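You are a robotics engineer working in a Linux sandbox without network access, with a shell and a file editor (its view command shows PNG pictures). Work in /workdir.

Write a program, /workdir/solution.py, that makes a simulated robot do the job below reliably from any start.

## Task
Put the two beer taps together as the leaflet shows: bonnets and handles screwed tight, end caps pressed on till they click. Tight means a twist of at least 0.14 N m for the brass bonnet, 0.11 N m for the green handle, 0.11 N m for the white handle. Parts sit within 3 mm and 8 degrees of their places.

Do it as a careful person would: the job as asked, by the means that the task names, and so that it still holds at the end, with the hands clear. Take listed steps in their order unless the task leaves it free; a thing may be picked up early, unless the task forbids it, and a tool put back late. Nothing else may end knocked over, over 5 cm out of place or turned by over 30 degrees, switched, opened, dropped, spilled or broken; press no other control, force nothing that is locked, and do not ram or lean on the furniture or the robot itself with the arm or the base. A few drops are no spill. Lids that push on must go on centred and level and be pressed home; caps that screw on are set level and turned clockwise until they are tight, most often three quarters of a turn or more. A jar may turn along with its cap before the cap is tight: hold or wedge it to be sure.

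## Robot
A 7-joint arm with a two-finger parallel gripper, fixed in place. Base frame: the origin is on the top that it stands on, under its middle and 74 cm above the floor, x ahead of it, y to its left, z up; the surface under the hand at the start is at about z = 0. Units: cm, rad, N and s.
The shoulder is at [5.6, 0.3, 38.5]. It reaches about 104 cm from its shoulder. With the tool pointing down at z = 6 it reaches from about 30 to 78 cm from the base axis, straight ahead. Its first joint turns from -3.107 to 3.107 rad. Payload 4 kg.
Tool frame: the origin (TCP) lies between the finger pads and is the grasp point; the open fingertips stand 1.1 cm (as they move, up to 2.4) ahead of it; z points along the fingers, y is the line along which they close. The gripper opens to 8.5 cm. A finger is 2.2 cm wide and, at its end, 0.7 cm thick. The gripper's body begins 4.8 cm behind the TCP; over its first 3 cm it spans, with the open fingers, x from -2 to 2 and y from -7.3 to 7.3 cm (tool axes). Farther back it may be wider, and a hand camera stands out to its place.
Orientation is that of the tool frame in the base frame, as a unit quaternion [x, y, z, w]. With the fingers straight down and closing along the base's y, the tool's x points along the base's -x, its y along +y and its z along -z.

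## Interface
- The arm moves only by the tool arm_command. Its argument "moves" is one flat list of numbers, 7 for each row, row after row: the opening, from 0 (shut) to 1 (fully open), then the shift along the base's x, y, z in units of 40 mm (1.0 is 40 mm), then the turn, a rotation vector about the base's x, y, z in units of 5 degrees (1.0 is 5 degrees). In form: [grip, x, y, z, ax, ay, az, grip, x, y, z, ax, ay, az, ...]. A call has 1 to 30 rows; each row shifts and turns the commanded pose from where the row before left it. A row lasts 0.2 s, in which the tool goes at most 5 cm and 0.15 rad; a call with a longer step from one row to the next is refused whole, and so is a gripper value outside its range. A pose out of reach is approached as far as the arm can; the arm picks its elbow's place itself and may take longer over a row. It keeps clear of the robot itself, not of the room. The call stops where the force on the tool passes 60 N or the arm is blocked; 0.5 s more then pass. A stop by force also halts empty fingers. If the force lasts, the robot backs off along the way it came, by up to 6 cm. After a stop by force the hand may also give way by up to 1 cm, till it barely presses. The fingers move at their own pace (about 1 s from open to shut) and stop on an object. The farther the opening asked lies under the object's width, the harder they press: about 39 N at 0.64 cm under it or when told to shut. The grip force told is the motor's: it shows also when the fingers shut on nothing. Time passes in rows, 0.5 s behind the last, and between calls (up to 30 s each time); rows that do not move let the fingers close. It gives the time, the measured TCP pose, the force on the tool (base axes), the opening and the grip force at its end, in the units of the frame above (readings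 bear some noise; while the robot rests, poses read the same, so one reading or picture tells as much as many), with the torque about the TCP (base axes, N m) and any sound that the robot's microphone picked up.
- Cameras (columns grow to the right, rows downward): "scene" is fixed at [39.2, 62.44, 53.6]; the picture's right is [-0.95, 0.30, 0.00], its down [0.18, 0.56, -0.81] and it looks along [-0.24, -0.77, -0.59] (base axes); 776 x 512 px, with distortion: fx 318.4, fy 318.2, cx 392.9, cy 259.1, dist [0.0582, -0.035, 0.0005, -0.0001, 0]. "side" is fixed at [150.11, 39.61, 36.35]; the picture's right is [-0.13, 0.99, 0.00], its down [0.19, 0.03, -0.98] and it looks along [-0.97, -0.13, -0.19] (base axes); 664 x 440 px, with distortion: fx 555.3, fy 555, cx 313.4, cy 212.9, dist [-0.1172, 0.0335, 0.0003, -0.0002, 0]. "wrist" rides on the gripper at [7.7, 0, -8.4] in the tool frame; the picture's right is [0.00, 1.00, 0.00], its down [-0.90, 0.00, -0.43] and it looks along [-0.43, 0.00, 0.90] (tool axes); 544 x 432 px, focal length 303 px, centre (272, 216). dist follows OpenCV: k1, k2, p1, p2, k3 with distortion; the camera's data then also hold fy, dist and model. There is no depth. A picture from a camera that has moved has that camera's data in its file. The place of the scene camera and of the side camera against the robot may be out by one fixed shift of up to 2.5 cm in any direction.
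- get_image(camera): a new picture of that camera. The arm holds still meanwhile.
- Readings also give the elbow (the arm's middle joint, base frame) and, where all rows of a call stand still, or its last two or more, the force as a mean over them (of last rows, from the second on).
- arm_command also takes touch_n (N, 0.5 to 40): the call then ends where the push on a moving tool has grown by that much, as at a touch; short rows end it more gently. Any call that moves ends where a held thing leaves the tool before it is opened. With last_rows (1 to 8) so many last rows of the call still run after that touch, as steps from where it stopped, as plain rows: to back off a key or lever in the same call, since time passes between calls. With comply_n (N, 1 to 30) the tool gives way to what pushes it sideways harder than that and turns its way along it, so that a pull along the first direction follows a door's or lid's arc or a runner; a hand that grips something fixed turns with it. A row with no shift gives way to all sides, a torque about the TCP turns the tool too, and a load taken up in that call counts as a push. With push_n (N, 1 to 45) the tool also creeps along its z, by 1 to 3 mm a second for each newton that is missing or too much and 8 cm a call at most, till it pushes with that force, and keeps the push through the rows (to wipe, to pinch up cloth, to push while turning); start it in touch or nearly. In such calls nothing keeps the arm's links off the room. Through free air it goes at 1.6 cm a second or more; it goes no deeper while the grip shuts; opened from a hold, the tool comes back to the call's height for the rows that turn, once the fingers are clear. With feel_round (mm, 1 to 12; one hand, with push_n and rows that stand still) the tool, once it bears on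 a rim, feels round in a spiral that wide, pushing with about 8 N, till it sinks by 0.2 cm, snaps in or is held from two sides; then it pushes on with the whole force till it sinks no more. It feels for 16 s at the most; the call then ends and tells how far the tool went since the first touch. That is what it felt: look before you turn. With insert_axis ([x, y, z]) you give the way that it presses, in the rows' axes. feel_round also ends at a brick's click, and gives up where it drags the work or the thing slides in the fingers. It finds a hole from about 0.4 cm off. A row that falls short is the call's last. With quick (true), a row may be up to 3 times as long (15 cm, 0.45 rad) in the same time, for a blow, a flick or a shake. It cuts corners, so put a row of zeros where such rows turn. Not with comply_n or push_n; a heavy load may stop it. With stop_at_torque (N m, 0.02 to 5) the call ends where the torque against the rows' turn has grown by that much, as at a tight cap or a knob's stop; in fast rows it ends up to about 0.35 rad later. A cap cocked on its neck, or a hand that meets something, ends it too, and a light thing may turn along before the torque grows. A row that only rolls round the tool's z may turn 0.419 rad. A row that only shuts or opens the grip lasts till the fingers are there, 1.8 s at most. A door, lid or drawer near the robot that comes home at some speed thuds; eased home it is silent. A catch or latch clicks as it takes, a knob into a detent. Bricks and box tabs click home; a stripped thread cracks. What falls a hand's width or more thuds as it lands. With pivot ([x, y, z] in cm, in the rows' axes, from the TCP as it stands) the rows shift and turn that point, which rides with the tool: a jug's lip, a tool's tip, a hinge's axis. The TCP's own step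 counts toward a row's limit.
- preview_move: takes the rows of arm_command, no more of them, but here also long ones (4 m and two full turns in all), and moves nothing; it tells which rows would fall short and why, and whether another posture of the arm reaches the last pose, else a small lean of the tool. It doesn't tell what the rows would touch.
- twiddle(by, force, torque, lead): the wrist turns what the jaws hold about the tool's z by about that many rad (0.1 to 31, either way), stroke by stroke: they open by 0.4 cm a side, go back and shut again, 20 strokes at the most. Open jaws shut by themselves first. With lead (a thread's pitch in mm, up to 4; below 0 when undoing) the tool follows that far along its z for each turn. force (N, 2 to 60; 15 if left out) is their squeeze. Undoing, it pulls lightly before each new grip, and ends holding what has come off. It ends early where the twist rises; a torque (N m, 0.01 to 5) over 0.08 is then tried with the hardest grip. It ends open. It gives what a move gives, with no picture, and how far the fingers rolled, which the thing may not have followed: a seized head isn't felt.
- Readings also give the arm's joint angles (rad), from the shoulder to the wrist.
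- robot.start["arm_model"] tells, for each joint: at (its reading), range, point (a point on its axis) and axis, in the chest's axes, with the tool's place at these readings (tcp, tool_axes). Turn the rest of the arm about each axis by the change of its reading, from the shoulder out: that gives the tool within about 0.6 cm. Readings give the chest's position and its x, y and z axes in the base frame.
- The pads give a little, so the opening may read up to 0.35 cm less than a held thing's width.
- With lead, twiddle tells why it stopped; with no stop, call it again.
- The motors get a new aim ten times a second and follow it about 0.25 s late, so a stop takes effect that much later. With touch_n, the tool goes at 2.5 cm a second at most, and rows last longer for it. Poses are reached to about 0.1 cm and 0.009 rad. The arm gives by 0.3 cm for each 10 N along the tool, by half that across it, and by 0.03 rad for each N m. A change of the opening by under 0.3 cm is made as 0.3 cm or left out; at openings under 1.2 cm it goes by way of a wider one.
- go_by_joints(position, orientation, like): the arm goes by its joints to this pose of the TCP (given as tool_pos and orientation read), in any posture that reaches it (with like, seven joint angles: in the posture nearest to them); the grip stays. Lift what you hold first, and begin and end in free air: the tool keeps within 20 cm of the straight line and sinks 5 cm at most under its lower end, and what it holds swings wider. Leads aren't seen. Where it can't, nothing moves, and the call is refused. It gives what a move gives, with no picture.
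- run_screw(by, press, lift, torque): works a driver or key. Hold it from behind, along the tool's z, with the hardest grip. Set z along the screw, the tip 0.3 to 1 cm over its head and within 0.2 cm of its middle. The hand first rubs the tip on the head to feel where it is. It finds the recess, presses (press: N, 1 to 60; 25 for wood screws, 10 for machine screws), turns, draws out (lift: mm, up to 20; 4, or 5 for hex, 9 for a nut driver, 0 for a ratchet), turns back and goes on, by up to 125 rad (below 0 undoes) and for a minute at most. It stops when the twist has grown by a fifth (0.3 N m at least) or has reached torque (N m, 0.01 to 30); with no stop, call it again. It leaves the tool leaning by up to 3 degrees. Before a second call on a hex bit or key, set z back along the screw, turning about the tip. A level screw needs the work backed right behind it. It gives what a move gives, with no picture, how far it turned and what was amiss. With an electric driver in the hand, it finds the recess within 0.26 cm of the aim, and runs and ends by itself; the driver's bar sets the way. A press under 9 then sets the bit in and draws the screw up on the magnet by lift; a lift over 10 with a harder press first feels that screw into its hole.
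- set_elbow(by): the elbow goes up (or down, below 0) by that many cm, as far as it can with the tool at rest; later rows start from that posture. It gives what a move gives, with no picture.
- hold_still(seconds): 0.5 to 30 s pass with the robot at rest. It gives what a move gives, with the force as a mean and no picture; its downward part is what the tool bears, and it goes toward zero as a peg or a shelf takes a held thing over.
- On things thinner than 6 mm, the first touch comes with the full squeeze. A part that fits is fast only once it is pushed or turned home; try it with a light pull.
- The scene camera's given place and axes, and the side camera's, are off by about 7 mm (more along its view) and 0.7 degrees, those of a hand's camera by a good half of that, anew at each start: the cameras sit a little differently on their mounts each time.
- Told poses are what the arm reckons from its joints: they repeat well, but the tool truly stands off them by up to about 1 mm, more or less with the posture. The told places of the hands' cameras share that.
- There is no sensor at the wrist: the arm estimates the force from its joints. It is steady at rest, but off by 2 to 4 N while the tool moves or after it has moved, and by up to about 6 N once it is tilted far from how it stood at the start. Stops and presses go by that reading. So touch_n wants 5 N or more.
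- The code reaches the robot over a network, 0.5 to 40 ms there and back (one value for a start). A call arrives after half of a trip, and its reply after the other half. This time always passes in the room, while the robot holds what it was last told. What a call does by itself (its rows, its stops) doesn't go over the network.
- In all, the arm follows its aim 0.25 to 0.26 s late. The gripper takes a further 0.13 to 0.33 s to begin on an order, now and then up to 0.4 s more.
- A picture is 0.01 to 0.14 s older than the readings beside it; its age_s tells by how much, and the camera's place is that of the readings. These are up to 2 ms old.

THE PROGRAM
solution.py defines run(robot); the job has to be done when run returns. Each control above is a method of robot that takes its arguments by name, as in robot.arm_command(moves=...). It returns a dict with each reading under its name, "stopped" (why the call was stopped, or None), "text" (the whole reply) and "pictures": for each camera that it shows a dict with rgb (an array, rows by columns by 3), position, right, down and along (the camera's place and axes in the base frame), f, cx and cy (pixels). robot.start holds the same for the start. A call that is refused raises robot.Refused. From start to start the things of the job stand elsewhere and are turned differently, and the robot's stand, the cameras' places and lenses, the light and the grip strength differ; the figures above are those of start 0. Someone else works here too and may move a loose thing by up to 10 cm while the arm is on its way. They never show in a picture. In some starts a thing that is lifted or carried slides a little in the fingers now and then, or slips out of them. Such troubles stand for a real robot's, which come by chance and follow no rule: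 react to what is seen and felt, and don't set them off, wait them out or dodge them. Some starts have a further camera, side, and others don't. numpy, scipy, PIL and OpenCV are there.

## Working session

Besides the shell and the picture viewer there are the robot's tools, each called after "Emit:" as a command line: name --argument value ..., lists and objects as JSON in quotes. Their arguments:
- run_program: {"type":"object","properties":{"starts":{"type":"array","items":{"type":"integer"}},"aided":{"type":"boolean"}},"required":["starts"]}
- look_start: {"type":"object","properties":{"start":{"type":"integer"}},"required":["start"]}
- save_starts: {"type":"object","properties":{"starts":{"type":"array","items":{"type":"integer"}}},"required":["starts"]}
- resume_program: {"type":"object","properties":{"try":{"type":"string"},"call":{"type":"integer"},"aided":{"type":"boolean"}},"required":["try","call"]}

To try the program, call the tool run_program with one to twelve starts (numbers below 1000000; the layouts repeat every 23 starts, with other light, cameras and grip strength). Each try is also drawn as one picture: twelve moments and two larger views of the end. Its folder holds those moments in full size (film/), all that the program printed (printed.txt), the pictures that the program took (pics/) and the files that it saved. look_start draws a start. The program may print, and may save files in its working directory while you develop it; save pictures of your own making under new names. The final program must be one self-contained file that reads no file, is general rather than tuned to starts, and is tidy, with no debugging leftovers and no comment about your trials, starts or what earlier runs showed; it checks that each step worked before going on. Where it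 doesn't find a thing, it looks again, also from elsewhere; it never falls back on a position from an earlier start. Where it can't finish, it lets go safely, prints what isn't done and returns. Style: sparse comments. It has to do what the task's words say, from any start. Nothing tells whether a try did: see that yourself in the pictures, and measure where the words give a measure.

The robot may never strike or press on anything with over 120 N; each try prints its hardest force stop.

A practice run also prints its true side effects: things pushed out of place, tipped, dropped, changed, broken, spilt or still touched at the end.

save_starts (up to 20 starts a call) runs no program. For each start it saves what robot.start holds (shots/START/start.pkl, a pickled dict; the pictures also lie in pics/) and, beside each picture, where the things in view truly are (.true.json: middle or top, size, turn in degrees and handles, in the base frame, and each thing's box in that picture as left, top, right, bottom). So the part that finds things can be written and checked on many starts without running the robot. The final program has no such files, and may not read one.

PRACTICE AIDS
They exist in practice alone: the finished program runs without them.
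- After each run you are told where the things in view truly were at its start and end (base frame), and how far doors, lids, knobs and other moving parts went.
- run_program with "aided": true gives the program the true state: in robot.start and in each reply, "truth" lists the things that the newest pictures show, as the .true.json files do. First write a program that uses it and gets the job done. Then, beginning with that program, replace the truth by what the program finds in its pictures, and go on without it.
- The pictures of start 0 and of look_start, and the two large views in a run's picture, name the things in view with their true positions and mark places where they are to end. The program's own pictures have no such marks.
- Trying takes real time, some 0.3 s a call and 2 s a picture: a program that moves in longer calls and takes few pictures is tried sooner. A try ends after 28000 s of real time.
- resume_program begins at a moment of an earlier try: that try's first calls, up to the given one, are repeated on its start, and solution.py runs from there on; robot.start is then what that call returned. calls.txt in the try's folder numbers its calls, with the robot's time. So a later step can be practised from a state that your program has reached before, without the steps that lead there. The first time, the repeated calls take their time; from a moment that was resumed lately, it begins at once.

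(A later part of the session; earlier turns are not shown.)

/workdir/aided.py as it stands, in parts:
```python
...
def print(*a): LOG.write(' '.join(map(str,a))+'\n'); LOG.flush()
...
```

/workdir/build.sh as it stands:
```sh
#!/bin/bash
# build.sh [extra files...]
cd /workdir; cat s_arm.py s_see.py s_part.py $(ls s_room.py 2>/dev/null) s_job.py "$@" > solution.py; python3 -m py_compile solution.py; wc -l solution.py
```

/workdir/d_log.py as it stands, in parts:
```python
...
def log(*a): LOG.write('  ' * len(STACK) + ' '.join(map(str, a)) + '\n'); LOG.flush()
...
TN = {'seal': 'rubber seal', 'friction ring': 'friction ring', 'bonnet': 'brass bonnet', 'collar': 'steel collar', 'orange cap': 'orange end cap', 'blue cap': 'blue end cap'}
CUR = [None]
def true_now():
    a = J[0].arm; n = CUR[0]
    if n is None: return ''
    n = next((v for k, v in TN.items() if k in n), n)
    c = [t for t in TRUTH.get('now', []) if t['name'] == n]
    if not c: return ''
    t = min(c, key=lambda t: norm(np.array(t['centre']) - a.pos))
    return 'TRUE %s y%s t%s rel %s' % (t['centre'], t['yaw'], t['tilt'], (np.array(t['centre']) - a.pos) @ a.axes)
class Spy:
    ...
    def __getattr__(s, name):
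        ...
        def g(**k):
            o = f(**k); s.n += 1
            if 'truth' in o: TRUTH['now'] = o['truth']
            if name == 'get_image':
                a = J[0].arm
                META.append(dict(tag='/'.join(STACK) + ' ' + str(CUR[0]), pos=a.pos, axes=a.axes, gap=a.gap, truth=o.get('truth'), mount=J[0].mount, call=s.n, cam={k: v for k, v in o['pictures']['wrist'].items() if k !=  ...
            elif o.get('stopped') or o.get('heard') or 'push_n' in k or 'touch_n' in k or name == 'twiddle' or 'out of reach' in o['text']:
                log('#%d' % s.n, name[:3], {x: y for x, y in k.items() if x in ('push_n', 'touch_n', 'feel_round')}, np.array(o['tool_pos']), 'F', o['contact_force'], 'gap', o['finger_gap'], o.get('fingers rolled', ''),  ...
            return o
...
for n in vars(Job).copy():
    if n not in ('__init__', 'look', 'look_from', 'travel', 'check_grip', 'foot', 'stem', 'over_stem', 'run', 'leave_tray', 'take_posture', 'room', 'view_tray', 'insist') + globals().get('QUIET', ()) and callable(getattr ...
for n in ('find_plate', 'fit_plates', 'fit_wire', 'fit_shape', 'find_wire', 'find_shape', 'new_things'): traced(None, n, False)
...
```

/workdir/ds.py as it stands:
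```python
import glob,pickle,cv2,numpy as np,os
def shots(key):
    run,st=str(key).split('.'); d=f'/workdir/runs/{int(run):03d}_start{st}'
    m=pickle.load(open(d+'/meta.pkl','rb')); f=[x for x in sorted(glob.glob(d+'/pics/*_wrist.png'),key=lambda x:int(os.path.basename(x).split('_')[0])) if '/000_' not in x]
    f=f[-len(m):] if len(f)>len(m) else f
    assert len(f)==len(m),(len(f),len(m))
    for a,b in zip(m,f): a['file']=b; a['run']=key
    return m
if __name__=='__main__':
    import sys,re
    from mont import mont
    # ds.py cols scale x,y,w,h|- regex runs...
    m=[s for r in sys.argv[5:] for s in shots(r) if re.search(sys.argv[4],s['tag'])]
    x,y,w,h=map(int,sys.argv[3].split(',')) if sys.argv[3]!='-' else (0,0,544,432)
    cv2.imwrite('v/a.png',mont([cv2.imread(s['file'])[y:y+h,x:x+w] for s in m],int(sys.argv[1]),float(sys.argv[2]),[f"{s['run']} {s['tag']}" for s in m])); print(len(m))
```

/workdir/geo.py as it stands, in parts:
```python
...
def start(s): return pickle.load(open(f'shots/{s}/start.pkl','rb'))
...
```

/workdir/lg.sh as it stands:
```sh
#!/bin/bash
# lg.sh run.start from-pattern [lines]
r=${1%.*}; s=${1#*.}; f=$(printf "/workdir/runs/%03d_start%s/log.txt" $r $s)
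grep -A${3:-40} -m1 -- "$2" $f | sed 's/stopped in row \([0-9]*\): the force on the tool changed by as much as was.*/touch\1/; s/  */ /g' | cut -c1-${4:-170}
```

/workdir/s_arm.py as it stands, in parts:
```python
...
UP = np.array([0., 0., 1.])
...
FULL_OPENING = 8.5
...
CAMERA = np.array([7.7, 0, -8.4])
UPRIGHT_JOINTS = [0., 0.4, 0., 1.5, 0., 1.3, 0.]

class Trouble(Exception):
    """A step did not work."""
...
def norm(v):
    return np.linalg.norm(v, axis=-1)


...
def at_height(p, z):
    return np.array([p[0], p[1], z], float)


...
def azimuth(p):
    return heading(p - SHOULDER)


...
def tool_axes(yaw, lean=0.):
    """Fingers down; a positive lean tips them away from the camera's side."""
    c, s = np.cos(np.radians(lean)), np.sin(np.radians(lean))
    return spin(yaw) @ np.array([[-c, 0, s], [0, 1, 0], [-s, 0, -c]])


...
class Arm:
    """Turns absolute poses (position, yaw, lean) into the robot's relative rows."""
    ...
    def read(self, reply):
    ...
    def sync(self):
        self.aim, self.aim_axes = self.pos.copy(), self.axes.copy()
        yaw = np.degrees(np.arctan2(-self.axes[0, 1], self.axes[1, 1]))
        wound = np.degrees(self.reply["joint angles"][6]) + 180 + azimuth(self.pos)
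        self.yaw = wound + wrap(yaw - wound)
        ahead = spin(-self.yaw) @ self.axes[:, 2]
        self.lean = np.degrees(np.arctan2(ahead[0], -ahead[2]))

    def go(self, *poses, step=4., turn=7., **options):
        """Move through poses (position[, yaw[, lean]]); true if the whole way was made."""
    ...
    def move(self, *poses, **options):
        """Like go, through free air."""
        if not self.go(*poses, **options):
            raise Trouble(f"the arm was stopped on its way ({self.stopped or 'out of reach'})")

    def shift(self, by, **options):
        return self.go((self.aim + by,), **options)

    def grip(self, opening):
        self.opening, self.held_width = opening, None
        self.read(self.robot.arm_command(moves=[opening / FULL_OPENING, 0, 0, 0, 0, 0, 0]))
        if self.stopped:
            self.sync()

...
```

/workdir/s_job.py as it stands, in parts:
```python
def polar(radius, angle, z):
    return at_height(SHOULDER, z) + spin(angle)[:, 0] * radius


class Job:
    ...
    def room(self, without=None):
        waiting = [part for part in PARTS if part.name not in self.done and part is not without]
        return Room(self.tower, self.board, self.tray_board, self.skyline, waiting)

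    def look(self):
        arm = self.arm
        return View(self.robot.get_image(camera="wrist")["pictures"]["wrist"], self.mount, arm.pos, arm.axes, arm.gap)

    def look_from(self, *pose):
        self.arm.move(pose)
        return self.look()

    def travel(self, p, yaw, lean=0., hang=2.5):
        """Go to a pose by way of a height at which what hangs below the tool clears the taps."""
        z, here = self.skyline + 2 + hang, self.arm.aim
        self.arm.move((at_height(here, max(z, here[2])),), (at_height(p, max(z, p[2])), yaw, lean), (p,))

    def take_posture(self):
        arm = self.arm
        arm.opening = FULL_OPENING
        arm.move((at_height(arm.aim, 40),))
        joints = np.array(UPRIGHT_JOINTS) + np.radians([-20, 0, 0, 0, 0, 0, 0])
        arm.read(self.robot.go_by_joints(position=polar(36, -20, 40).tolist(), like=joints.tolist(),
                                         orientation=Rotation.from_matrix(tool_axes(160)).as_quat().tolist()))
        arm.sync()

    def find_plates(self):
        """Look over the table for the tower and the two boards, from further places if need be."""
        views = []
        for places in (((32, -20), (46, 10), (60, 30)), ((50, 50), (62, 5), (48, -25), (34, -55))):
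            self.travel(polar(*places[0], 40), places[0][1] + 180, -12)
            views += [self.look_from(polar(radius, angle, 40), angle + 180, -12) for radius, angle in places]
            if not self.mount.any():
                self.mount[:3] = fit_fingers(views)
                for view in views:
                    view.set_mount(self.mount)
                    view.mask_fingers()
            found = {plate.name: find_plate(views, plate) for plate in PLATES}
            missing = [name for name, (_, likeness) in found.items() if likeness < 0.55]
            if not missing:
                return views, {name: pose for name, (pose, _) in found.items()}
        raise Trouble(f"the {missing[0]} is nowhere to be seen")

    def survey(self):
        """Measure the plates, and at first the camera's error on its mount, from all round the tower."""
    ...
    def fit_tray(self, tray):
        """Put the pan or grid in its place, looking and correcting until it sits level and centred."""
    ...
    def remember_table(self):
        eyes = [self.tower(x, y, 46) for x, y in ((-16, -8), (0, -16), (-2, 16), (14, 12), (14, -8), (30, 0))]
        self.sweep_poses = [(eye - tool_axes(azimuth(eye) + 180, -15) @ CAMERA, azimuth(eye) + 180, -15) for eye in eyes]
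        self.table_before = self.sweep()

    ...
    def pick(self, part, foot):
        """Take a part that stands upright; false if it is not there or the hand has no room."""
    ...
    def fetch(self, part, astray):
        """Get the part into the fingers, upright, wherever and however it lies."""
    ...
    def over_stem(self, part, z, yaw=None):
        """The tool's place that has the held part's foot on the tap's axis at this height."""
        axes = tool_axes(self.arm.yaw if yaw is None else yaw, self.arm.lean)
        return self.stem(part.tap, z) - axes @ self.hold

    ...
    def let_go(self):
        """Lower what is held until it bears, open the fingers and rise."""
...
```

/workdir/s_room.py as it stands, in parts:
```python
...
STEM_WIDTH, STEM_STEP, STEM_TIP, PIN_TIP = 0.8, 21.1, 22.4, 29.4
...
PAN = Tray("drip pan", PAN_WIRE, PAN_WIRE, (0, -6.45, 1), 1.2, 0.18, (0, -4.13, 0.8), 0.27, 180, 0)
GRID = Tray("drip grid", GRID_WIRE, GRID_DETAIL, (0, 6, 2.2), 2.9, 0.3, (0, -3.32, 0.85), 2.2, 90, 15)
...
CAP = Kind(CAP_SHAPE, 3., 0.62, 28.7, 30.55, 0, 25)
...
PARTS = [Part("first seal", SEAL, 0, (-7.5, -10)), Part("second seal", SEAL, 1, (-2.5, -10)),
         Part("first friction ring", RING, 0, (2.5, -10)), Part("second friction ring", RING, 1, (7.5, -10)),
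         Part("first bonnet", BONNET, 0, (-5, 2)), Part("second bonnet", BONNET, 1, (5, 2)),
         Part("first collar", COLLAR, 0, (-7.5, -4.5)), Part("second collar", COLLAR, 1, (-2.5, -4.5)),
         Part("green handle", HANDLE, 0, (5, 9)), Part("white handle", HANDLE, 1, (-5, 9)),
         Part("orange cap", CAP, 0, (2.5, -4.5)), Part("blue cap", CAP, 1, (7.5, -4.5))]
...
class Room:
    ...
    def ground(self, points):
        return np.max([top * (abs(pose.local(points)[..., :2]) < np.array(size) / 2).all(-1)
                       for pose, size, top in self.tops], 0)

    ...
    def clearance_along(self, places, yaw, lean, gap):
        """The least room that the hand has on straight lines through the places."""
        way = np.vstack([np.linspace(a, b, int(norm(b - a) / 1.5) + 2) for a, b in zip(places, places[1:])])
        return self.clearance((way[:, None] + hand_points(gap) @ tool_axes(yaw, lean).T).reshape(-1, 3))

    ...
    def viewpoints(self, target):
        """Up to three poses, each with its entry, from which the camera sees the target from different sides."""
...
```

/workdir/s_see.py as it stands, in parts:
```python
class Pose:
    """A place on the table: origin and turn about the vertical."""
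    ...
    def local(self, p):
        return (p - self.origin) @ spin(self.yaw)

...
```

```bash
cd /workdir && grep -h "HEARD" runs/02[678]_*/log.txt | grep -v "thud" | sed 's/stopped in row \([0-9]*\): the force on the tool changed by as much as was.*/touch\1/; s/  */ /g' | cut -c1-130; sed -n 375,383p runs/028_start19/calls.txt | cut -c1-250
```

```text
 #409 arm {'touch_n': 16} [45.96 9.03 33. ] F [-0.8, 0.6, 0.3] gap 0.21 HEARD snap touch5
 #433 arm {'touch_n': 16} [53.35 15.75 33. ] F [0.2, -0.4, 1.9] gap 0.45 HEARD snap touch6
 #396 arm {'touch_n': 16} [46.83 5.31 33. ] F [2.7, -1.1, -0.6] gap 0.2 HEARD snap touch5
 #420 arm {'touch_n': 16} [53.13 13.08 33.05] F [0.2, 1.5, 0.0] gap 0.0 HEARD snap touch5
 #449 arm {'push_n': 28} [43.97 7.38 32.95] F [-8.2, -3.7, 27.8] gap 0.0 HEARD snap 
 #394 arm {'push_n': 16} [46.08 4.19 31.1 ] F [-4.7, -1.0, 15.1] gap 2.99 HEARD snap 
 #418 arm {'push_n': 16} [53.16 10.91 31.21] F [-6.2, -3.5, 16.6] gap 2.96 HEARD snap 
 #376 arm {'push_n': 16} [43.77 7.28 31.11] F [-6.5, -1.2, 16.3] gap 3.0 HEARD snap 
 #406 arm {'push_n': 28} [52.3 12.88 32.98] F [-7.9, -2.9, 27.6] gap 0.0 HEARD snap 
 #380 arm {'push_n': 16} [46.19 4.36 31.18] F [-5.1, -0.7, 16.3] gap 2.99 HEARD snap 
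 #404 arm {'push_n': 16} [53.14 11.09 31.26] F [-5.9, -1.9, 17.2] gap 2.99 HEARD snap 
 #406 arm {'push_n': 16} [48.35 4.42 31.05] F [-1.9, -0.6, 15.8] gap 3.01 HEARD snap 
 #434 arm {'touch_n': 16} [53.54 12.83 33.03] F [1.4, -0.9, -0.4] gap 0.0 HEARD snap touch5
 #359 arm {'push_n': 16} [44.97 7.93 31.21] F [-0.8, -3.2, 14.8] gap 2.99 HEARD snap 
 #387 arm {'touch_n': 16} [53.2 13.71 33.06] F [0.7, -1.7, 0.8] gap 0.0 HEARD snap touch5
 #371 arm {'push_n': 16} [41.58 6.01 31.12] F [-0.4, -0.9, 14.1] gap 2.99 HEARD snap 
 #399 arm {'touch_n': 16} [48.72 13.26 33.01] F [0.9, -2.0, -0.3] gap 0.48 HEARD snap touch5
 #378 arm {'touch_n': 16} [43.88 7.03 33.06] F [0.7, -0.9, -1.0] gap 0.44 HEARD snap touch5
 #398 arm {'push_n': 16} [49.66 14.93 31.29] F [-5.8, -2.9, 15.8] gap 2.99 HEARD snap 
 #385 arm {'push_n': 28} [46.42 7. 32.91] F [-6.3, 0.4, 27.5] gap 0.0 HEARD snap 
 #410 arm {'push_n': 28} [52.93 14.52 32.92] F [-5.8, -3.4, 27.5] gap 0.0 HEARD snap 
 #357 arm {'push_n': 16} [44.65 7.84 30.96] F [-3.3, -0.2, 15.5] gap 2.99 HEARD snap 
 #386 arm {'push_n': 28} [52.94 13.36 32.95] F [-6.1, -2.6, 28.8] gap 0.0 HEARD snap 
 #379 arm {'touch_n': 16} [46.95 5.45 33.08] F [-1.3, -0.6, 1.1] gap 0.03 HEARD snap touch5
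 #403 arm {'touch_n': 16} [53.7 12.69 33.05] F [0.4, -1.3, -0.4] gap 0.4 HEARD snap touch5
375 926.0 s arm_command
376 927.6 s arm_command
377 928.3 s arm_command
378 929.8 s arm_command
379 931.3 s arm_command
380 932.0 s arm_command
381 933.5 s arm_command
382 937.8 s arm_command
383 937.8 s get_image
```

```bash
cd /workdir && cat > solution.py <<'E'
def run(robot):
    def show(o):
        print(o['tool_pos'], o['contact_force'], o['finger_gap'], o.get('heard'), [ (t['name'],t['centre'],t['tilt']) for t in o.get('truth',[]) if 'orange' in t['name']])
    print(robot.start['text'][:900]); show(robot.start)
    print([t for t in robot.start.get('truth',[]) if 'orange' in t['name']])
    for n in (10, 20, 28, 37):
        show(robot.arm_command(moves=[0.047,0,0,0,0,0,0]*6, push_n=n, insert_axis=[0,0,-1]))
    show(robot.arm_command(moves=[0.047,0,0,0.5,0,0,0]))
E
```

```text
(no output)
```

Emit:
resume_program --try "runs/028_start19" --call 379 --aided true

```text
start 19: the program ran to its end; ended at 940 s after 5 calls; force stops 0; side effects: tap cap orange is still touched; picture: runs/029_start19/film.png
truly, at the start (base frame, cm): tap tower middle [50.1, 9.4, 11.2], turned 47.0 degrees; drip pan middle [33.8, -10.6, 2.1], turned 43.0 degrees; drip grid middle [25.3, -1.4, 3.1], turned 43.0 degrees; rubber seal middle [66.9, 18.5, 1.4], turned 45.0 degrees; friction ring middle [74.0, 25.6, 1.4], turned 45.0 degrees; steel collar middle [63.0, 22.4, 1.7], turned 45.0 degrees; rubber seal middle [70.4, 22.1, 1.4], turned 45.0 degrees; friction ring middle [77.5, 29.1, 1.4], turned 45.0 degrees; steel collar middle [66.5, 26.0, 1.7], turned 45.0 degrees; brass bonnet middle [60.2, 28.8, 2.4], turned 45.0 degrees; green handle middle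 [62.3, 40.8, 5.1], turned 45.0 degrees; orange end cap middle [70.1, 29.5, 1.9], turned 45.0 degrees; brass bonnet middle [67.3, 35.9, 2.4], turned 45.0 degrees; white handle middle [55.2, 33.8, 5.1], turned 45.0 degrees; blue end cap middle [73.6, 33.0, 1.9], turned 45.0 degrees; left curtain middle [14.2, 59.9, 43.4], slid to 64.46 (shut 0.0, open 80.6)
truly, at the end (base frame, cm): tap tower middle [50.1, 9.4, 11.2], turned 47.0 degrees; drip pan middle [54.4, 5.4, 2.3], turned 47.0 degrees; drip grid middle [54.5, 5.4, 3.8], turned 47.0 degrees; rubber seal middle [47.1, 5.4, 18.1], turned 51.0 degrees; friction ring middle [47.0, 5.3, 18.9], turned 73.0 degrees; steel collar middle [47.0, 5.4, 20.5], turned 75.0 degrees; rubber seal middle [53.9, 12.7, 18.1], turned 58.0 degrees; friction ring middle [53.8, 12.8, 18.9], turned 70.0 degrees; steel collar middle [53.9, 12.7, 20.5], turned 70.0 degrees; brass bonnet middle [47.1, 5.4, 18.4], turned 48.0 degrees; green handle middle [47.1, 5.4, 25.3], turned 60.0 degrees; orange end cap middle [47.1, 5.4, 29.8], turned 69.0 degrees; brass bonnet middle [53.9, 12.7, 18.4], turned 47.0 degrees; white handle middle [53.9, 12.7, 25.3], turned 64.0 degrees; blue end cap middle [73.6, 33.0, 1.9], turned 45.0 degrees; drip tray board middle [29.3, -5.8, 1.1], turned 43.0 degrees
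truly, parts that move: left curtain slides from 0 (shut) to 806 (open) mm: 644.6 at the start, 644.6 to 644.6 on the way, 644.6 at the end
clock: 931.3
tool_pos: [46.97, 5.41, 33.08]
orientation: [0.915, 0.403, -0.005, -0.001]
contact_force: [-1.3, -0.6, 1.1]
moment: [0.08, -0.11, -0.04]
finger_gap: 0.03
grasp_force: 0.1
joint angles: [0.075, 0.332, -0.073, 1.71, 0.028, 1.11, 0.672]
elbow: [19.71, 0.48, 78.29]
joints allow a turn about the tool's z of: [4.887, -3.491]
chest position: [-0.0, 0.0, 38.46]
chest axes: [[1.0, 0.0, 0.0001], [0.0, 1.0, 0.0], [-0.0001, 0.0, 1.0]]
heard: snap
stopped in row 5: the force on the tool changed by as much as was asked; the commanded pose now lies on the row's line, as far along as the tool got
[46.97, 5.41, 33.08] [-1.3, -0.6, 1.1] 0.03 snap [('orange end cap', [47.1, 5.4, 29.8], 0)]
[{'name': 'orange end cap', 'centre': [47.1, 5.4, 29.8], 'size': [3.0, 3.0, 1.8], 'yaw': 69.0, 'tilt': 0, 'foot_top_z': [28.8, 30.7]}]
[47.02, 5.41, 33.06] [-0.6, -1.1, 8.5] 0.0 None [('orange end cap', [47.1, 5.4, 29.8], 0)]
[47.01, 5.42, 33.05] [-2.9, -1.7, 20.0] 0.0 None [('orange end cap', [47.1, 5.4, 29.8], 0)]
[47.01, 5.42, 33.05] [-5.1, -2.2, 27.7] 0.0 None [('orange end cap', [47.1, 5.4, 29.8], 0)]
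[47.01, 5.42, 33.04] [-7.8, -2.5, 37.4] 0.0 None [('orange end cap', [47.1, 5.4, 29.8], 0)]
[46.94, 5.4, 33.1] [0.2, -1.2, -0.4] 0.4 None [('orange end cap', [47.1, 5.4, 29.8], 0)]
```

```bash
cd /workdir && cat > solution.py <<'E'
def run(robot):
    def show(o):
        print(o['tool_pos'], o['contact_force'], o['finger_gap'], o.get('heard'), o['stopped'], o['text'].split('chest axes')[1][70:])
    for n in (28, 37):
        show(robot.arm_command(moves=[0.047,0,0,0,0,0,0]*6, push_n=n, insert_axis=[0,0,-1]))
    show(robot.arm_command(moves=[0.047,0,0,0.5,0,0,0]))
    show(robot.arm_command(moves=[0.047,0,0,0.5,0,0,0]))
    show(robot.arm_command(moves=[0.047,0,0,0.5,0,0,0]))
E
grep -A12 "'push_n': 28" runs/027_start18/log.txt | head -30 | cut -c1-150
```

```text
      #385 arm {'push_n': 28} [46.42  7.   32.91] F [-6.3, 0.4, 27.5] gap 0.0  HEARD snap  
    click -> True  TRUE [46.4, 7.0, 29.6] y69.0 t1 rel [-0.01 -0.03  3.31]
    #386 arm {} [46.34  7.   33.68] F [-0.6, 0.5, 0.8] gap 0.4   stopped in row 1: the held thing left the tool; the commanded pose is  
  feel_top -> 30.52  TRUE [46.4, 7.0, 29.6] y69.0 t0 rel [0.04 0.08 4.07]
assemble -> None  TRUE [46.4, 7.0, 29.6] y69.0 t0 rel [0.04 0.08 4.07]
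== blue cap call 387 t 938.5
    fit_shape -> ([73.52 33.03  1.  ] 1.58)  cpu 0.0
  pick -> [0.05 0.   2.61]  TRUE [73.5, 33.1, 1.9] y45.0 t0 rel [ 0.15 -0.02  1.71]
    carry -> None  TRUE [53.0, 14.4, 32.6] y68.0 t0 rel [0.15 0.05 1.65]
      fit_shape -> ([52.91 14.42 31.5 ] 1.55)  cpu 0.0
    look_at_held -> view hold [-0.    0.    2.74] foot 31.50 TRUE [53.0, 14.4, 32.6] y68.0 t0 rel [0.15 0.05 1.65]
      #399 arm {'touch_n': 6} [53.5  13.57 32.01] F [0.1, -1.4, 3.4] gap 3.0   stopped in row 7: the force on the tool changed by as much as was aske 
    feel_foot -> None hold [ 0.01 -0.    2.62] foot 30.91 TRUE [52.9, 14.6, 31.8] y68.0 t0 rel [0.17 0.01 1.75]
--
      #410 arm {'push_n': 28} [52.93 14.52 32.92] F [-5.8, -3.4, 27.5] gap 0.0  HEARD snap  
    click -> True  TRUE [53.0, 14.5, 29.6] y68.0 t0 rel [0.03 0.06 3.32]
    #411 arm {} [52.87 14.48 33.44] F [-1.2, -0.9, 1.2] gap 0.4   stopped in row 1: the held thing left the tool; the commanded pose is  
  feel_top -> 30.53  TRUE [53.0, 14.5, 29.6] y68.0 t0 rel [0.14 0.1  3.83]
assemble -> None  TRUE [53.0, 14.5, 29.6] y68.0 t0 rel [0.14 0.1  3.83]
withdraw -> None  TRUE [53.0, 14.5, 29.6] y68.0 t0 rel [ 0.21  0.12 10.82]
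```

Emit:
resume_program --try "runs/028_start19" --call 379

```text
start 19: the program ran to its end; ended at 937 s after 5 calls; force stops 0; side effects: none; picture: runs/030_start19/film.png
truly, at the start (base frame, cm): tap tower middle [50.1, 9.4, 11.2], turned 47.0 degrees; drip pan middle [33.8, -10.6, 2.1], turned 43.0 degrees; drip grid middle [25.3, -1.4, 3.1], turned 43.0 degrees; rubber seal middle [66.9, 18.5, 1.4], turned 45.0 degrees; friction ring middle [74.0, 25.6, 1.4], turned 45.0 degrees; steel collar middle [63.0, 22.4, 1.7], turned 45.0 degrees; rubber seal middle [70.4, 22.1, 1.4], turned 45.0 degrees; friction ring middle [77.5, 29.1, 1.4], turned 45.0 degrees; steel collar middle [66.5, 26.0, 1.7], turned 45.0 degrees; brass bonnet middle [60.2, 28.8, 2.4], turned 45.0 degrees; green handle middle [62.3, 40.8, 5.1], turned 45.0 degrees; orange end cap middle [70.1, 29.5, 1.9], turned 45.0 degrees; brass bonnet middle [67.3, 35.9, 2.4], turned 45.0 degrees; white handle middle [55.2, 33.8, 5.1], turned 45.0 degrees; blue end cap middle [73.6, 33.0, 1.9], turned 45.0 degrees; left curtain middle [14.2, 59.9, 43.4], slid to 64.46 (shut 0.0, open 80.6)
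truly, at the end (base frame, cm): tap tower middle [50.1, 9.4, 11.2], turned 47.0 degrees; drip pan middle [54.4, 5.4, 2.3], turned 47.0 degrees; drip grid middle [54.5, 5.4, 3.8], turned 47.0 degrees; steel collar middle [47.0, 5.4, 20.5], turned 75.0 degrees; steel collar middle [53.9, 12.7, 20.5], turned 70.0 degrees; brass bonnet middle [47.1, 5.4, 18.4], turned 48.0 degrees; green handle middle [47.1, 5.4, 25.3], turned 60.0 degrees; orange end cap middle [47.1, 5.4, 29.8], turned 69.0 degrees; brass bonnet middle [53.9, 12.7, 18.4], turned 47.0 degrees; white handle middle [53.9, 12.7, 25.3], turned 64.0 degrees; blue end cap middle [73.6, 33.0, 1.9], turned 45.0 degrees; drip tray board middle [29.3, -5.8, 1.1], turned 43.0 degrees
truly, parts that move: left curtain slides from 0 (shut) to 806 (open) mm: 644.6 at the start, 644.6 to 644.6 on the way, 644.6 at the end
[47.01, 5.43, 33.05] [-5.1, -1.5, 27.2] 0.0 None None 
[47.01, 5.42, 33.04] [-7.7, -1.8, 36.7] 0.0 None None 
[46.97, 5.42, 33.09] [0.8, -0.1, 0.9] 0.4 None stopped in row 1: the held thing left the tool; the commanded pose is now the measured one : the held thing left the tool; the commanded pose is now the measured one
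[46.97, 5.41, 35.12] [-0.4, -2.8, -2.3] 0.4 None None 
[46.95, 5.4, 37.1] [-0.1, -1.0, -1.1] 0.4 None None
```

```bash
cd /workdir && cat > d_drop.py <<'E'


# ---- dev: let parts fall on purpose, to practise the recovery ----
RNG = [None]
def fall(self, part):
    arm, yaw, rng = self.arm, self.tower.yaw + 180, RNG[0]
    arm.move((arm.aim + UP * 1.5,), (self.entry,), step=2)
    goal = self.over_stem(part, (PIN_TIP if part.kind is CAP else STEM_TIP) + 2.2, yaw)
    height = max(goal[2], self.skyline + 2 + self.hold[2])
    between = self.tower(np.clip(self.tower.local(arm.aim)[0], 18, 22), 0, height)
    if self.room(part).clearance_along([arm.aim, between], arm.yaw, arm.lean, arm.gap) < 0.5:
        between = at_height(arm.aim, height)
    f = rng.uniform(0.0, 2.0)
    arm.held_width = None
    if f < 1:
        arm.move((arm.aim + (between - arm.aim) * f,))
    else:
        arm.move((between,), (between + (at_height(goal, height) - between) * (f - 1), arm.yaw + (yaw - arm.yaw) * (f - 1)))
    log('DROP at', self.tower.local(arm.pos), 'f %.2f' % f)
    arm.opening = part.kind.width + 1.0
    arm.move(*[(arm.aim + UP * 0.3 * i + rng.normal(0, .5, 3) * [1, 1, 0],) for i in range(5)])
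    self.robot.hold_still(seconds=2)
def where(self, part):
    n = next((v for k, v in TN.items() if k in part.name), part.name)
    out = []
    for t in TRUTH.get('now', []):
        c = np.array(t['centre'])
        if t['name'] == n and not any(norm((c - self.board(*o.slot, 0))[:2]) < 0.6 for o in PARTS if o is not part and o.name not in self.done) and norm(c[:2] - DUMP[:2]) > 14:
            out.append('%s tower %s board %s tilt %s yaw %s' % (c, self.tower.local(c), self.board.local(c), t['tilt'], t['yaw']))
    return out
DUMP = np.array([12., -42, 0])
def drop_run(self):
    self.take_posture(); self.survey()
    RNG[0] = np.random.default_rng(int(abs(self.tower.origin[0] * 1000)) + SEED)
    for tray in (PAN, GRID):
        if TRAYS: self.fit_tray(tray)
        self.done.append(tray.name)
    self.remember_table()
    for i, part in enumerate(PARTS):
        CUR[0] = part.name; log('==', part.name, 'call', self.robot.n)
        if part.kind is CAP: self.skyline = PIN_TIP
        if i not in WHICH: continue
        self.last_seen = self.board(*part.slot, 1)
        try:
            self.fetch(part, False)
            fall(self, part)
            self.look(); 
            for k in range(4):
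                try:
                    self.fetch(part, True); break
                except Slipped as e:
                    log('slipped again'); self.arm.grip(part.kind.width + 1.4)
                    if self.arm.pos[2] < self.entry[2]: self.arm.move((self.arm.aim + UP * .5,), (self.entry,))
            else: raise Trouble('4 slips')
            log('RESULT ok', part.name, true_now())
            arm = self.arm; arm.held_width = None
            arm.move((arm.aim + UP * 1.5,), (self.entry,), step=2)
            p = DUMP + [(i % 4 - 1.5) * 5, (i // 4 - 1) * 5, 0]
            self.travel(p + UP * 12, 110, 0, hang=10); arm.go((p + UP * 2.5,), touch_n=6, step=.4); arm.grip(5); arm.shift(UP * 10)
            self.done.append(part.name)
        except (Trouble, self.robot.Refused) as e:
            log('RESULT FAIL', part.name, e, where(self, part)); self.done.append(part.name)
            self.let_go(); self.survey(); self.remember_table()
_search = Job.search
def search(self, part):
    try: return _search(self, part)
    finally: log('WHERE', where(self, part))
Job.search = search
_sweep = Job.sweep
def sweep(self):
    v = _sweep(self); pickle.dump(dict(tower=(*self.tower.origin[:2], self.tower.yaw), board=(*self.board.origin[:2], self.board.yaw), tray=(*self.tray_board.origin[:2], self.tray_board.yaw)), open('poses.pkl', 'wb')); return v
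Job.sweep = sweep
Job.run = drop_run
E
cat > d_cfg.py <<'E'
SEED, TRAYS, WHICH = 0, True, range(12)
E
./build.sh d_log.py d_drop.py d_cfg.py; python3 - <<'E'
import json
print(open('/workdir/start0/pics/000_scene.json').read()[:600])
E
```

```text
1366 solution.py
{"position": [39.2, 62.44, 53.6], "right": [-0.9539, 0.3002, 0.0], "down": [0.1772, 0.5629, -0.8073], "along": [-0.2424, -0.7701, -0.5901], "f": 318.4, "cx": 392.9, "cy": 259.1, "fy": 318.2, "dist": [0.0582, -0.035, 0.0005, -0.0001, 0], "model": "radial", "age_s": 0.133}
```

View /workdir/start0/pics/000_scene.png

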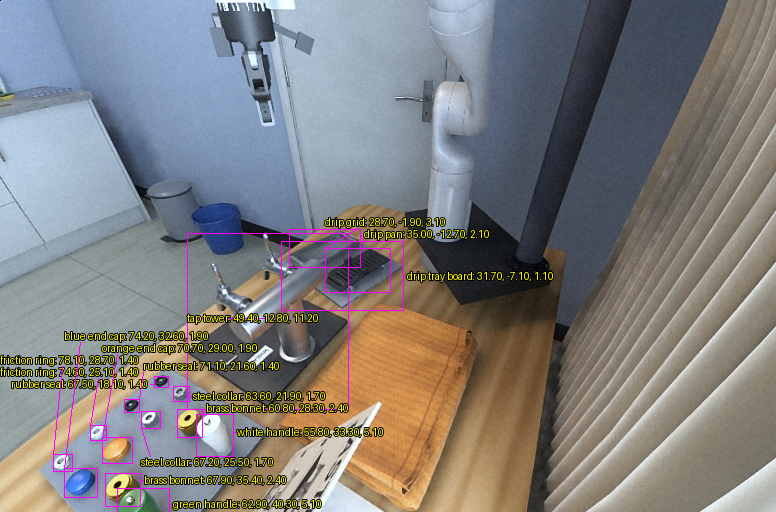

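Emit:
run_program --starts '[1]' --aided true

```text
start 1: the program ran to its end; ended at 264 s after 154 calls; force stops 0; side effects: none; picture: runs/031_start1/film.png
truly, at the start (base frame, cm): tap tower middle [51.9, 10.3, 11.2], turned 42.0 degrees; drip pan middle [31.4, -14.6, 2.1], turned 48.0 degrees; drip grid middle [22.1, -6.2, 3.1], turned 48.0 degrees; rubber seal middle [67.5, 18.1, 1.4], turned 45.0 degrees; friction ring middle [74.6, 25.1, 1.4], turned 45.0 degrees; steel collar middle [63.6, 21.9, 1.7], turned 45.0 degrees; rubber seal middle [71.1, 21.6, 1.4], turned 45.0 degrees; friction ring middle [78.1, 28.7, 1.4], turned 45.0 degrees; steel collar middle [67.2, 25.5, 1.7], turned 45.0 degrees; brass bonnet middle [60.8, 28.3, 2.4], turned 45.0 degrees; green handle middle [62.9, 40.3, 5.1], turned 45.0 degrees; orange end cap middle [70.7, 29.0, 1.9], turned 45.0 degrees; brass bonnet middle [67.9, 35.4, 2.4], turned 45.0 degrees; white handle middle [55.8, 33.3, 5.1], turned 45.0 degrees; blue end cap middle [74.2, 32.6, 1.9], turned 45.0 degrees; left curtain middle [14.2, 59.9, 43.4], slid to 64.46 (shut 0.0, open 80.6)
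truly, at the end (base frame, cm): tap tower middle [51.9, 10.3, 11.2], turned 42.0 degrees; drip pan middle [55.8, 5.9, 2.3], turned 42.0 degrees; drip grid middle [55.7, 5.9, 3.8], turned 42.0 degrees; rubber seal middle [51.6, 10.1, 1.6], turned 7.0 degrees; friction ring middle [74.6, 25.1, 1.4], turned 45.0 degrees; steel collar middle [63.6, 21.9, 1.7], turned 45.0 degrees; rubber seal middle [71.1, 21.6, 1.4], turned 45.0 degrees; friction ring middle [78.1, 28.7, 1.4], turned 45.0 degrees; steel collar middle [67.2, 25.5, 1.7], turned 45.0 degrees; brass bonnet middle [60.8, 28.3, 2.4], turned 45.0 degrees; green handle middle [62.9, 40.3, 5.1], turned 45.0 degrees; orange end cap middle [70.7, 29.0, 1.9], turned 45.0 degrees; brass bonnet middle [67.9, 35.4, 2.4], turned 45.0 degrees; white handle middle [55.8, 33.3, 5.1], turned 45.0 degrees; blue end cap middle [74.2, 32.6, 1.9], turned 45.0 degrees; tap parts board middle [65.7, 30.4, 1.1], turned 45.0 degrees
truly, parts that move: left curtain slides from 0 (shut) to 806 (open) mm: 644.6 at the start, 644.6 to 644.6 on the way, 644.6 at the end
Stopped: the arm was stopped on its way (out of reach). Not done: second seal, first friction ring, second friction ring, first bonnet, second bonnet, first collar, second collar, green handle, white handle, orange cap, blue cap.
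```

```bash
cd /workdir && ./lg.sh 31.1 "== first seal" 80 230
```

```text
== first seal call 76
 best_grasp -> ([67.53 18.05 8.37] (196.35 0)) TRUE [71.1, 21.6, 1.4] y45.0 t0 rel [-9.99 6.84 32.98]
 fit_shape -> ([67.55 18.08 1. ] 1.83) cpu 0.0
 #79 arm {'touch_n': 10} [67.63 17.98 4.41] F [-1.4, 0.2, -0.2] gap 3.24 
 #80 arm {'touch_n': 10} [67.55 18.04 3.82] F [-2.2, 1.9, -1.1] gap 3.24 
 #81 arm {'touch_n': 10} [67.62 18.08 3.49] F [-2.3, 0.5, -0.7] gap 3.24 
 take -> None TRUE [67.5, 18.0, 1.4] y45.0 t0 rel [-0.14 0.04 2.1 ]
 pick -> True TRUE [67.5, 18.0, 1.4] y45.0 t0 rel [-0.14 0.04 2.1 ]
fetch -> None TRUE [67.5, 18.0, 1.4] y45.0 t0 rel [-0.14 0.04 2.1 ]
DROP at [-0.95 -0.33 27.08] f 1.83
#85 arm {} [51.93 8.98 28.3 ] F [-0.2, 0.0, 0.4] gap 2.81 HEARD thud 
 find_shape -> ([67.97 18.03 0.57] [-0.53 0.04 0.85] 0.29) cpu 6.8
 inspect -> None TRUE [71.1, 21.6, 1.4] y45.0 t0 rel [ 4.6 2.77 13.88]
 sweep -> (view view view view view view) TRUE [71.1, 21.6, 1.4] y45.0 t0 rel [-10.18 6.8 33.14]
 fit_plates -> ({P(51.90 10.33 41.8)} [-0.51 -0.13 0.69 0.48 -0.28 0.05 0. ] {356}) cpu 0.1
 in_place -> True TRUE [71.1, 21.6, 1.4] y45.0 t0 rel [-10.18 6.8 33.14]
 fit_plates -> ({P(65.72 30.42 45.1)} [-0.51 -0.13 0.69 0.48 -0.28 0.05 0. ] {332}) cpu 0.1
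 in_place -> True TRUE [71.1, 21.6, 1.4] y45.0 t0 rel [-10.18 6.8 33.14]
 new_things -> (([52.08 9.43 1.2 ] 0.34) ([51.08 11.18 1.2 ] 0.08) ([54.08 10.18 3.35] 0.06) ([58.08 9.18 3.35] 0.06) ([56.83 4.93 3.35] 0.04)) cpu 0.5
 find_shape -> ([52.76 8.75 2.64] [ 0.71 -0.7 0.1 ] 1.31) cpu 4.5
 inspect -> ([52.76 8.75 2.64] [ 0.71 -0.7 0.1 ]) TRUE [51.6, 10.1, 1.6] y7.0 t180 rel [-1.23 0.59 27.17]
 search -> ([52.76 8.75 2.64] [ 0.71 -0.7 0.1 ]) TRUE [51.6, 10.1, 1.6] y7.0 t180 rel [-1.23 0.59 27.17]
 WHERE ['[51.6 10.1 1.6] tower [-0.36 -0.01 1.6 ] board [-24.36 -4.31 1.6 ] tilt 180 yaw 7.0']
 best_grasp -> (None None) TRUE [51.6, 10.1, 1.6] y7.0 t180 rel [-1.23 0.59 27.17]
 !! turn_over Trouble the first seal lies where the hand cannot get at it TRUE [51.6, 10.1, 1.6] y7.0 t180 rel [-1.23 0.59 27.17]
!! fetch Trouble the first seal lies where the hand cannot get at it TRUE [51.6, 10.1, 1.6] y7.0 t180 rel [-1.23 0.59 27.17]
RESULT FAIL first seal the first seal lies where the hand cannot get at it ['[51.6 10.1 1.6] tower [-0.36 -0.01 1.6 ] board [-24.36 -4.31 1.6 ] tilt 180 yaw 7.0']
 #125 arm {'touch_n': 15} [55.52 19.83 32.42] F [-1.0, 0.4, 0.5] gap 8.51 
let_go -> None TRUE [51.6, 10.1, 1.6] y7.0 t180 rel [-3.51 0.67 32.36]
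 find_plate -> (P(51.80 10.61 42.0) 0.77) cpu 0.8
 find_plate -> (P(65.91 30.51 45.0) 0.82) cpu 0.8
 find_plate -> (P(26.64 -10.34 48.0) 0.75) cpu 0.8
 find_plates -> ((view view view) {P(51.80 10.61 42.0) P(65.91 30.51 45.0) P(26.64 -10.34 48.0)}) TRUE [71.1, 21.6, 1.4] y45.0 t0 rel [-0.78 13.79 39.3 ]
 fit_plates -> ({P(51.87 10.38 41.8) P(65.69 30.44 45.2) P(26.62 -10.27 48.3)} [-0.51 -0.13 0.69 0.48 -0.28 0.05 0. ] {402 358 324}) cpu 0.3
survey -> None (P(51.87 10.38 41.8) P(65.69 30.44 45.2) P(26.62 -10.27 48.3) [-0.51 -0.13 0.69 0.48 -0.28 0.05 0. ]) TRUE [51.6, 10.1, 1.6] y7.0 t180 rel [-0.14 2.01 30.73]
 #152 arm {} [68.37 25.97 35.9 ] F [-1.1, -0.9, 0.7] gap 8.51 OUT OF REACH
 !! sweep Trouble the arm was stopped on its way (out of reach) TRUE [71.1, 21.6, 1.4] y45.0 t0 rel [-8.08 5.06 33.55]
!! remember_table Trouble the arm was stopped on its way (out of reach) TRUE [71.1, 21.6, 1.4] y45.0 t0 rel [-8.08 5.06 33.55]
 #154 arm {'touch_n': 15} [68.37 25.98 35.88] F [-1.1, -0.9, 0.7] gap 8.51 
let_go -> None TRUE [71.1, 21.6, 1.4] y45.0 t0 rel [-8.08 5.07 33.53]
```

```bash
cd /workdir && python3 ds.py 3 0.8 - "search/inspect" 31.1; grep -n "" runs/031_start1/calls.txt | sed -n 148,154p; ls runs/031_start1
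```

```text
2
148:148 257.6 s arm_command
149:149 257.6 s get_image
150:150 259.8 s arm_command
151:151 259.8 s get_image
152:152 263.0 s arm_command
153:153 263.7 s arm_command
154:154 264.4 s arm_command
calls.txt
film
film.png
log.txt
meta.pkl
pics
poses.pkl
printed.txt
solution.py
```

View /workdir/v/a.png

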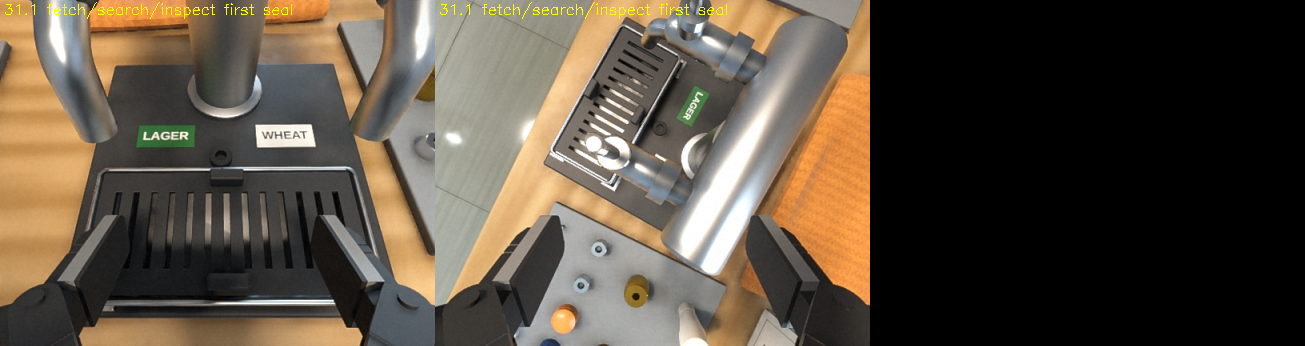

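```bash
cd /workdir && cat s_arm.py s_see.py > solution.py && cat >> solution.py <<'E'
def run(robot):
    arm=Arm(robot); print(robot.start['joint angles'], robot.start['elbow'], arm.pos, arm.yaw)
    print(robot.start.get('arm_model'))
    eye=Pose(51.87,10.38,41.8)(30,0,46); yaw=azimuth(eye)+180
    arm.go((eye-tool_axes(yaw,-15)@CAMERA,yaw,-15)); print(arm.reply['text'])
E
```

```text
(no output)
```

Emit:
resume_program --try "runs/031_start1" --call 150

```text
start 1: the program ran to its end; ended at 263 s after 1 calls; force stops 0; side effects: none; picture: runs/032_start1/film.png
truly, at the start (base frame, cm): tap tower middle [51.9, 10.3, 11.2], turned 42.0 degrees; drip pan middle [31.4, -14.6, 2.1], turned 48.0 degrees; drip grid middle [22.1, -6.2, 3.1], turned 48.0 degrees; rubber seal middle [67.5, 18.1, 1.4], turned 45.0 degrees; friction ring middle [74.6, 25.1, 1.4], turned 45.0 degrees; steel collar middle [63.6, 21.9, 1.7], turned 45.0 degrees; rubber seal middle [71.1, 21.6, 1.4], turned 45.0 degrees; friction ring middle [78.1, 28.7, 1.4], turned 45.0 degrees; steel collar middle [67.2, 25.5, 1.7], turned 45.0 degrees; brass bonnet middle [60.8, 28.3, 2.4], turned 45.0 degrees; green handle middle [62.9, 40.3, 5.1], turned 45.0 degrees; orange end cap middle [70.7, 29.0, 1.9], turned 45.0 degrees; brass bonnet middle [67.9, 35.4, 2.4], turned 45.0 degrees; white handle middle [55.8, 33.3, 5.1], turned 45.0 degrees; blue end cap middle [74.2, 32.6, 1.9], turned 45.0 degrees; left curtain middle [14.2, 59.9, 43.4], slid to 64.46 (shut 0.0, open 80.6)
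truly, at the end (base frame, cm): tap tower middle [51.9, 10.3, 11.2], turned 42.0 degrees; drip pan middle [55.8, 5.9, 2.3], turned 42.0 degrees; drip grid middle [55.7, 5.9, 3.8], turned 42.0 degrees; rubber seal middle [51.6, 10.1, 1.6], turned 7.0 degrees; friction ring middle [74.6, 25.1, 1.4], turned 45.0 degrees; steel collar middle [63.6, 21.9, 1.7], turned 45.0 degrees; rubber seal middle [71.1, 21.6, 1.4], turned 45.0 degrees; friction ring middle [78.1, 28.7, 1.4], turned 45.0 degrees; steel collar middle [67.2, 25.5, 1.7], turned 45.0 degrees; brass bonnet middle [60.8, 28.3, 2.4], turned 45.0 degrees; green handle middle [62.9, 40.3, 5.1], turned 45.0 degrees; orange end cap middle [70.7, 29.0, 1.9], turned 45.0 degrees; brass bonnet middle [67.9, 35.4, 2.4], turned 45.0 degrees; white handle middle [55.8, 33.3, 5.1], turned 45.0 degrees; blue end cap middle [74.2, 32.6, 1.9], turned 45.0 degrees; tap parts board middle [65.7, 30.4, 1.1], turned 45.0 degrees
truly, parts that move: left curtain slides from 0 (shut) to 806 (open) mm: 644.6 at the start, 644.6 to 644.6 on the way, 644.6 at the end
[2.773, -0.653, 2.162, 1.419, 0.658, 1.112, -0.45] [30.02, -7.59, 72.2] [62.41 12.78 35.93] 192.52393192409016
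{'at': [1.04824, 0.29793, -0.09076, 1.47707, 0.02723, 1.36764, 2.00015], 'range': [[-3.05433, 3.05433], [-2.19911, 2.19911], [-3.05433, 3.05433], [0.03491, 2.53073], [-3.05433, 3.05433], [-2.04204, 2.04204], [-3.05433, 3.05433]], 'point': [[6.0, 0.0, -12.83], [6.47, -0.27, 0.0], [10.1, 4.77, 20.11], [12.6, 10.39, 40.24], [20.54, 29.21, 36.06], [24.85, 38.65, 33.92], [24.84, 38.66, 17.18]], 'axis': [[0.0, 0.0, 1.0], [-0.8666, 0.499, 0.0], [-0.1465, -0.2544, -0.9559], [-0.9063, 0.4219, 0.0266], [-0.4085, -0.8902, 0.2016], [-0.9089, 0.4171, 0.0], [-0.0001, -0.0001, 1.0]], 'slides': [False, False, False, False, False, False, False], 'tcp': [24.84, 38.66, 2.97], 'tool_axes': [[-1.0, 0.0008, -0.0001], [0.0008, 1.0, 0.0001], [0.0001, 0.0001, -1.0]]}
clock: 262.8
tool_pos: [68.39, 25.73, 35.81]
orientation: [0.973, 0.189, 0.127, -0.024]
contact_force: [-1.3, -1.0, 0.3]
moment: [-0.02, -0.13, -0.04]
finger_gap: 8.51
grasp_force: 0.0
joint angles: [3.058, -1.051, 1.721, 0.984, 1.187, 1.513, -0.515]
elbow: [42.19, -1.7, 59.89]
out of reach, approached as far as the arm can: row 5 (row 5: joint 1 at its end (1 is at the shoulder); short by 2.5 cm and 0.035 rad)
joints allow a turn about the tool's z of: [2.443, -3.491]
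chest position: [0.01, 0.02, 38.49]
chest axes: [[1.0, 0.0, 0.0], [0.0, 1.0, 0.0], [0.0, 0.0, 1.0]]
```

```bash
cd /workdir && python3 - <<'E'
s=open('s_job.py').read()
s=s.replace('''        z, here = self.skyline + 2 + hang, self.arm.aim
        self.arm.move((at_height(here, max(z, here[2])),), (at_height(p, max(z, p[2])), yaw, lean), (p,))

    def take_posture(self):
        arm = self.arm
        arm.opening = FULL_OPENING
        arm.move((at_height(arm.aim, 40),))
        joints = np.array(UPRIGHT_JOINTS) + np.radians([-20, 0, 0, 0, 0, 0, 0])
        arm.read(self.robot.go_by_joints(position=polar(36, -20, 40).tolist(), like=joints.tolist(),
                                         orientation=Rotation.from_matrix(tool_axes(160)).as_quat().tolist()))
        arm.sync()
''','''        arm, z = self.arm, self.skyline + 2 + hang
        if abs(arm.reply["joint angles"][2]) > 1.2 and not arm.held_width:
            self.take_posture()
        arm.move((at_height(arm.aim, max(z, arm.aim[2])),), (at_height(p, max(z, p[2])), yaw, lean), (p,))

    def take_posture(self):
        """Bring the elbow up over the line from the shoulder to the hand."""
        arm, z = self.arm, self.skyline + 17
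        arm.go((at_height(arm.aim, z),))
        arm.read(self.robot.go_by_joints(position=polar(40, -20, z).tolist(), like=UPRIGHT_JOINTS,
                                         orientation=Rotation.from_matrix(tool_axes(160)).as_quat().tolist()))
        arm.sync()
''')
s=s.replace('''        views = []
        for places in (((32, -20)''','''        views, self.arm.opening = [], FULL_OPENING
        for places in (((32, -20)''')
open('s_job.py','w').write(s)
s=open('s_arm.py').read()
s=s.replace("UPRIGHT_JOINTS = [0., 0.4,","UPRIGHT_JOINTS = [-0.35, 0.4,")
open('s_arm.py','w').write(s)
s=open('d_log.py').read()
s=s.replace("'leave_tray', 'take_posture', ","")
s=s.replace("return 'TRUE %s y%s t%s rel %s' % (t['centre'], t['yaw'], t['tilt'], (np.array(t['centre']) - a.pos) @ a.axes)","return 'TRUE %s y%s t%s rel %s j%s' % (t['centre'], t['yaw'], t['tilt'], (np.array(t['centre']) - a.pos) @ a.axes, np.round(a.reply['joint angles'][1:3], 1))")
s=s.replace("mount=J[0].mount, call=s.n,","mount=J[0].mount, call=s.n, done=list(J[0].done), skyline=J[0].skyline, poses={k: (*getattr(J[0], k).origin[:2], getattr(J[0], k).yaw) for k in ('tower', 'board', 'tray_board') if hasattr(J[0], k)},")
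open('d_log.py','w').write(s)
E
cat > d_collect.py <<'E'


def collect_run(self):
    self.take_posture(); self.survey()
    RNG[0] = rng = np.random.default_rng(int(abs(self.tower.origin[0] * 1000)) + SEED)
    for tray in (PAN, GRID):
        self.fit_tray(tray); self.done.append(tray.name)
    self.remember_table()
    out = []
    for i, part in enumerate(PARTS):
        CUR[0] = part.name; log('==', part.name, 'call', self.robot.n)
        if part.kind is CAP: self.skyline = PIN_TIP
        n = next((v for k, v in TN.items() if k in part.name), part.name)
        try:
            self.robot.get_image(camera='wrist'); META.pop(); META.append(None)
            old = [t['centre'] for t in TRUTH['now'] if t['name'] == n]
            if not self.pick(part, self.board(*part.slot, 1)): log('no pick'); continue
            fall(self, part)
            self.sweep()
            seen = [t for m in META[-6:] for t in m['truth'] if t['name'] == n]
            known = [np.array(c) for c in old] + [o['centre'] for o in out if o['name'] == n] + [self.board(*o.slot, 1.5) for o in PARTS if o.kind is part.kind and o is not part and o.name not in self.done]
            new = [t for t in seen if all(norm(np.array(t['centre']) - c) > 0.5 for c in known)]
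            if new and new[-1]['centre'][2] > -1:
                t = dict(new[-1]); t['centre'] = np.array(t['centre']); t['part'] = i; out.append(t)
                log('LANDED', part.name, self.tower.local(t['centre']), t['tilt'], t['yaw'])
                near = t['centre'] + rng.normal(0, .3, 3); near = at_height(near, self.room(part).ground(near)); t['near'] = near
                STACK.append('close')
                for entry, p, yaw, lean in self.room(part).viewpoints(near + UP):
                    self.travel(entry, yaw, lean); self.look_from(p); self.arm.move((entry,))
                STACK.pop()
            else: log('LOST', part.name, [t['centre'] for t in seen[-2:]])
        except (Trouble, self.robot.Refused) as e:
            log('TROUBLE', e); del STACK[:]; self.let_go()
        self.done.append(part.name)
        pickle.dump(out, open('landed.pkl', 'wb'))
Job.run = collect_run
E
sed -i "s/            self.robot.get_image(camera='wrist'); META.pop(); META.append(None)\n//" d_collect.py
python3 - <<'E'
s=open('/workdir/d_collect.py').read()
s=s.replace("            self.robot.get_image(camera='wrist'); META.pop(); META.append(None)\n","")
s=s.replace("old = [t['centre'] for t in TRUTH['now'] if t['name'] == n]","old = [t['centre'] for m in META[-9:] for t in m['truth'] if t['name'] == n]")
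open('/workdir/d_collect.py','w').write(s)
E
./build.sh d_log.py d_drop.py d_cfg.py d_collect.py
```

```text
1402 solution.py
```

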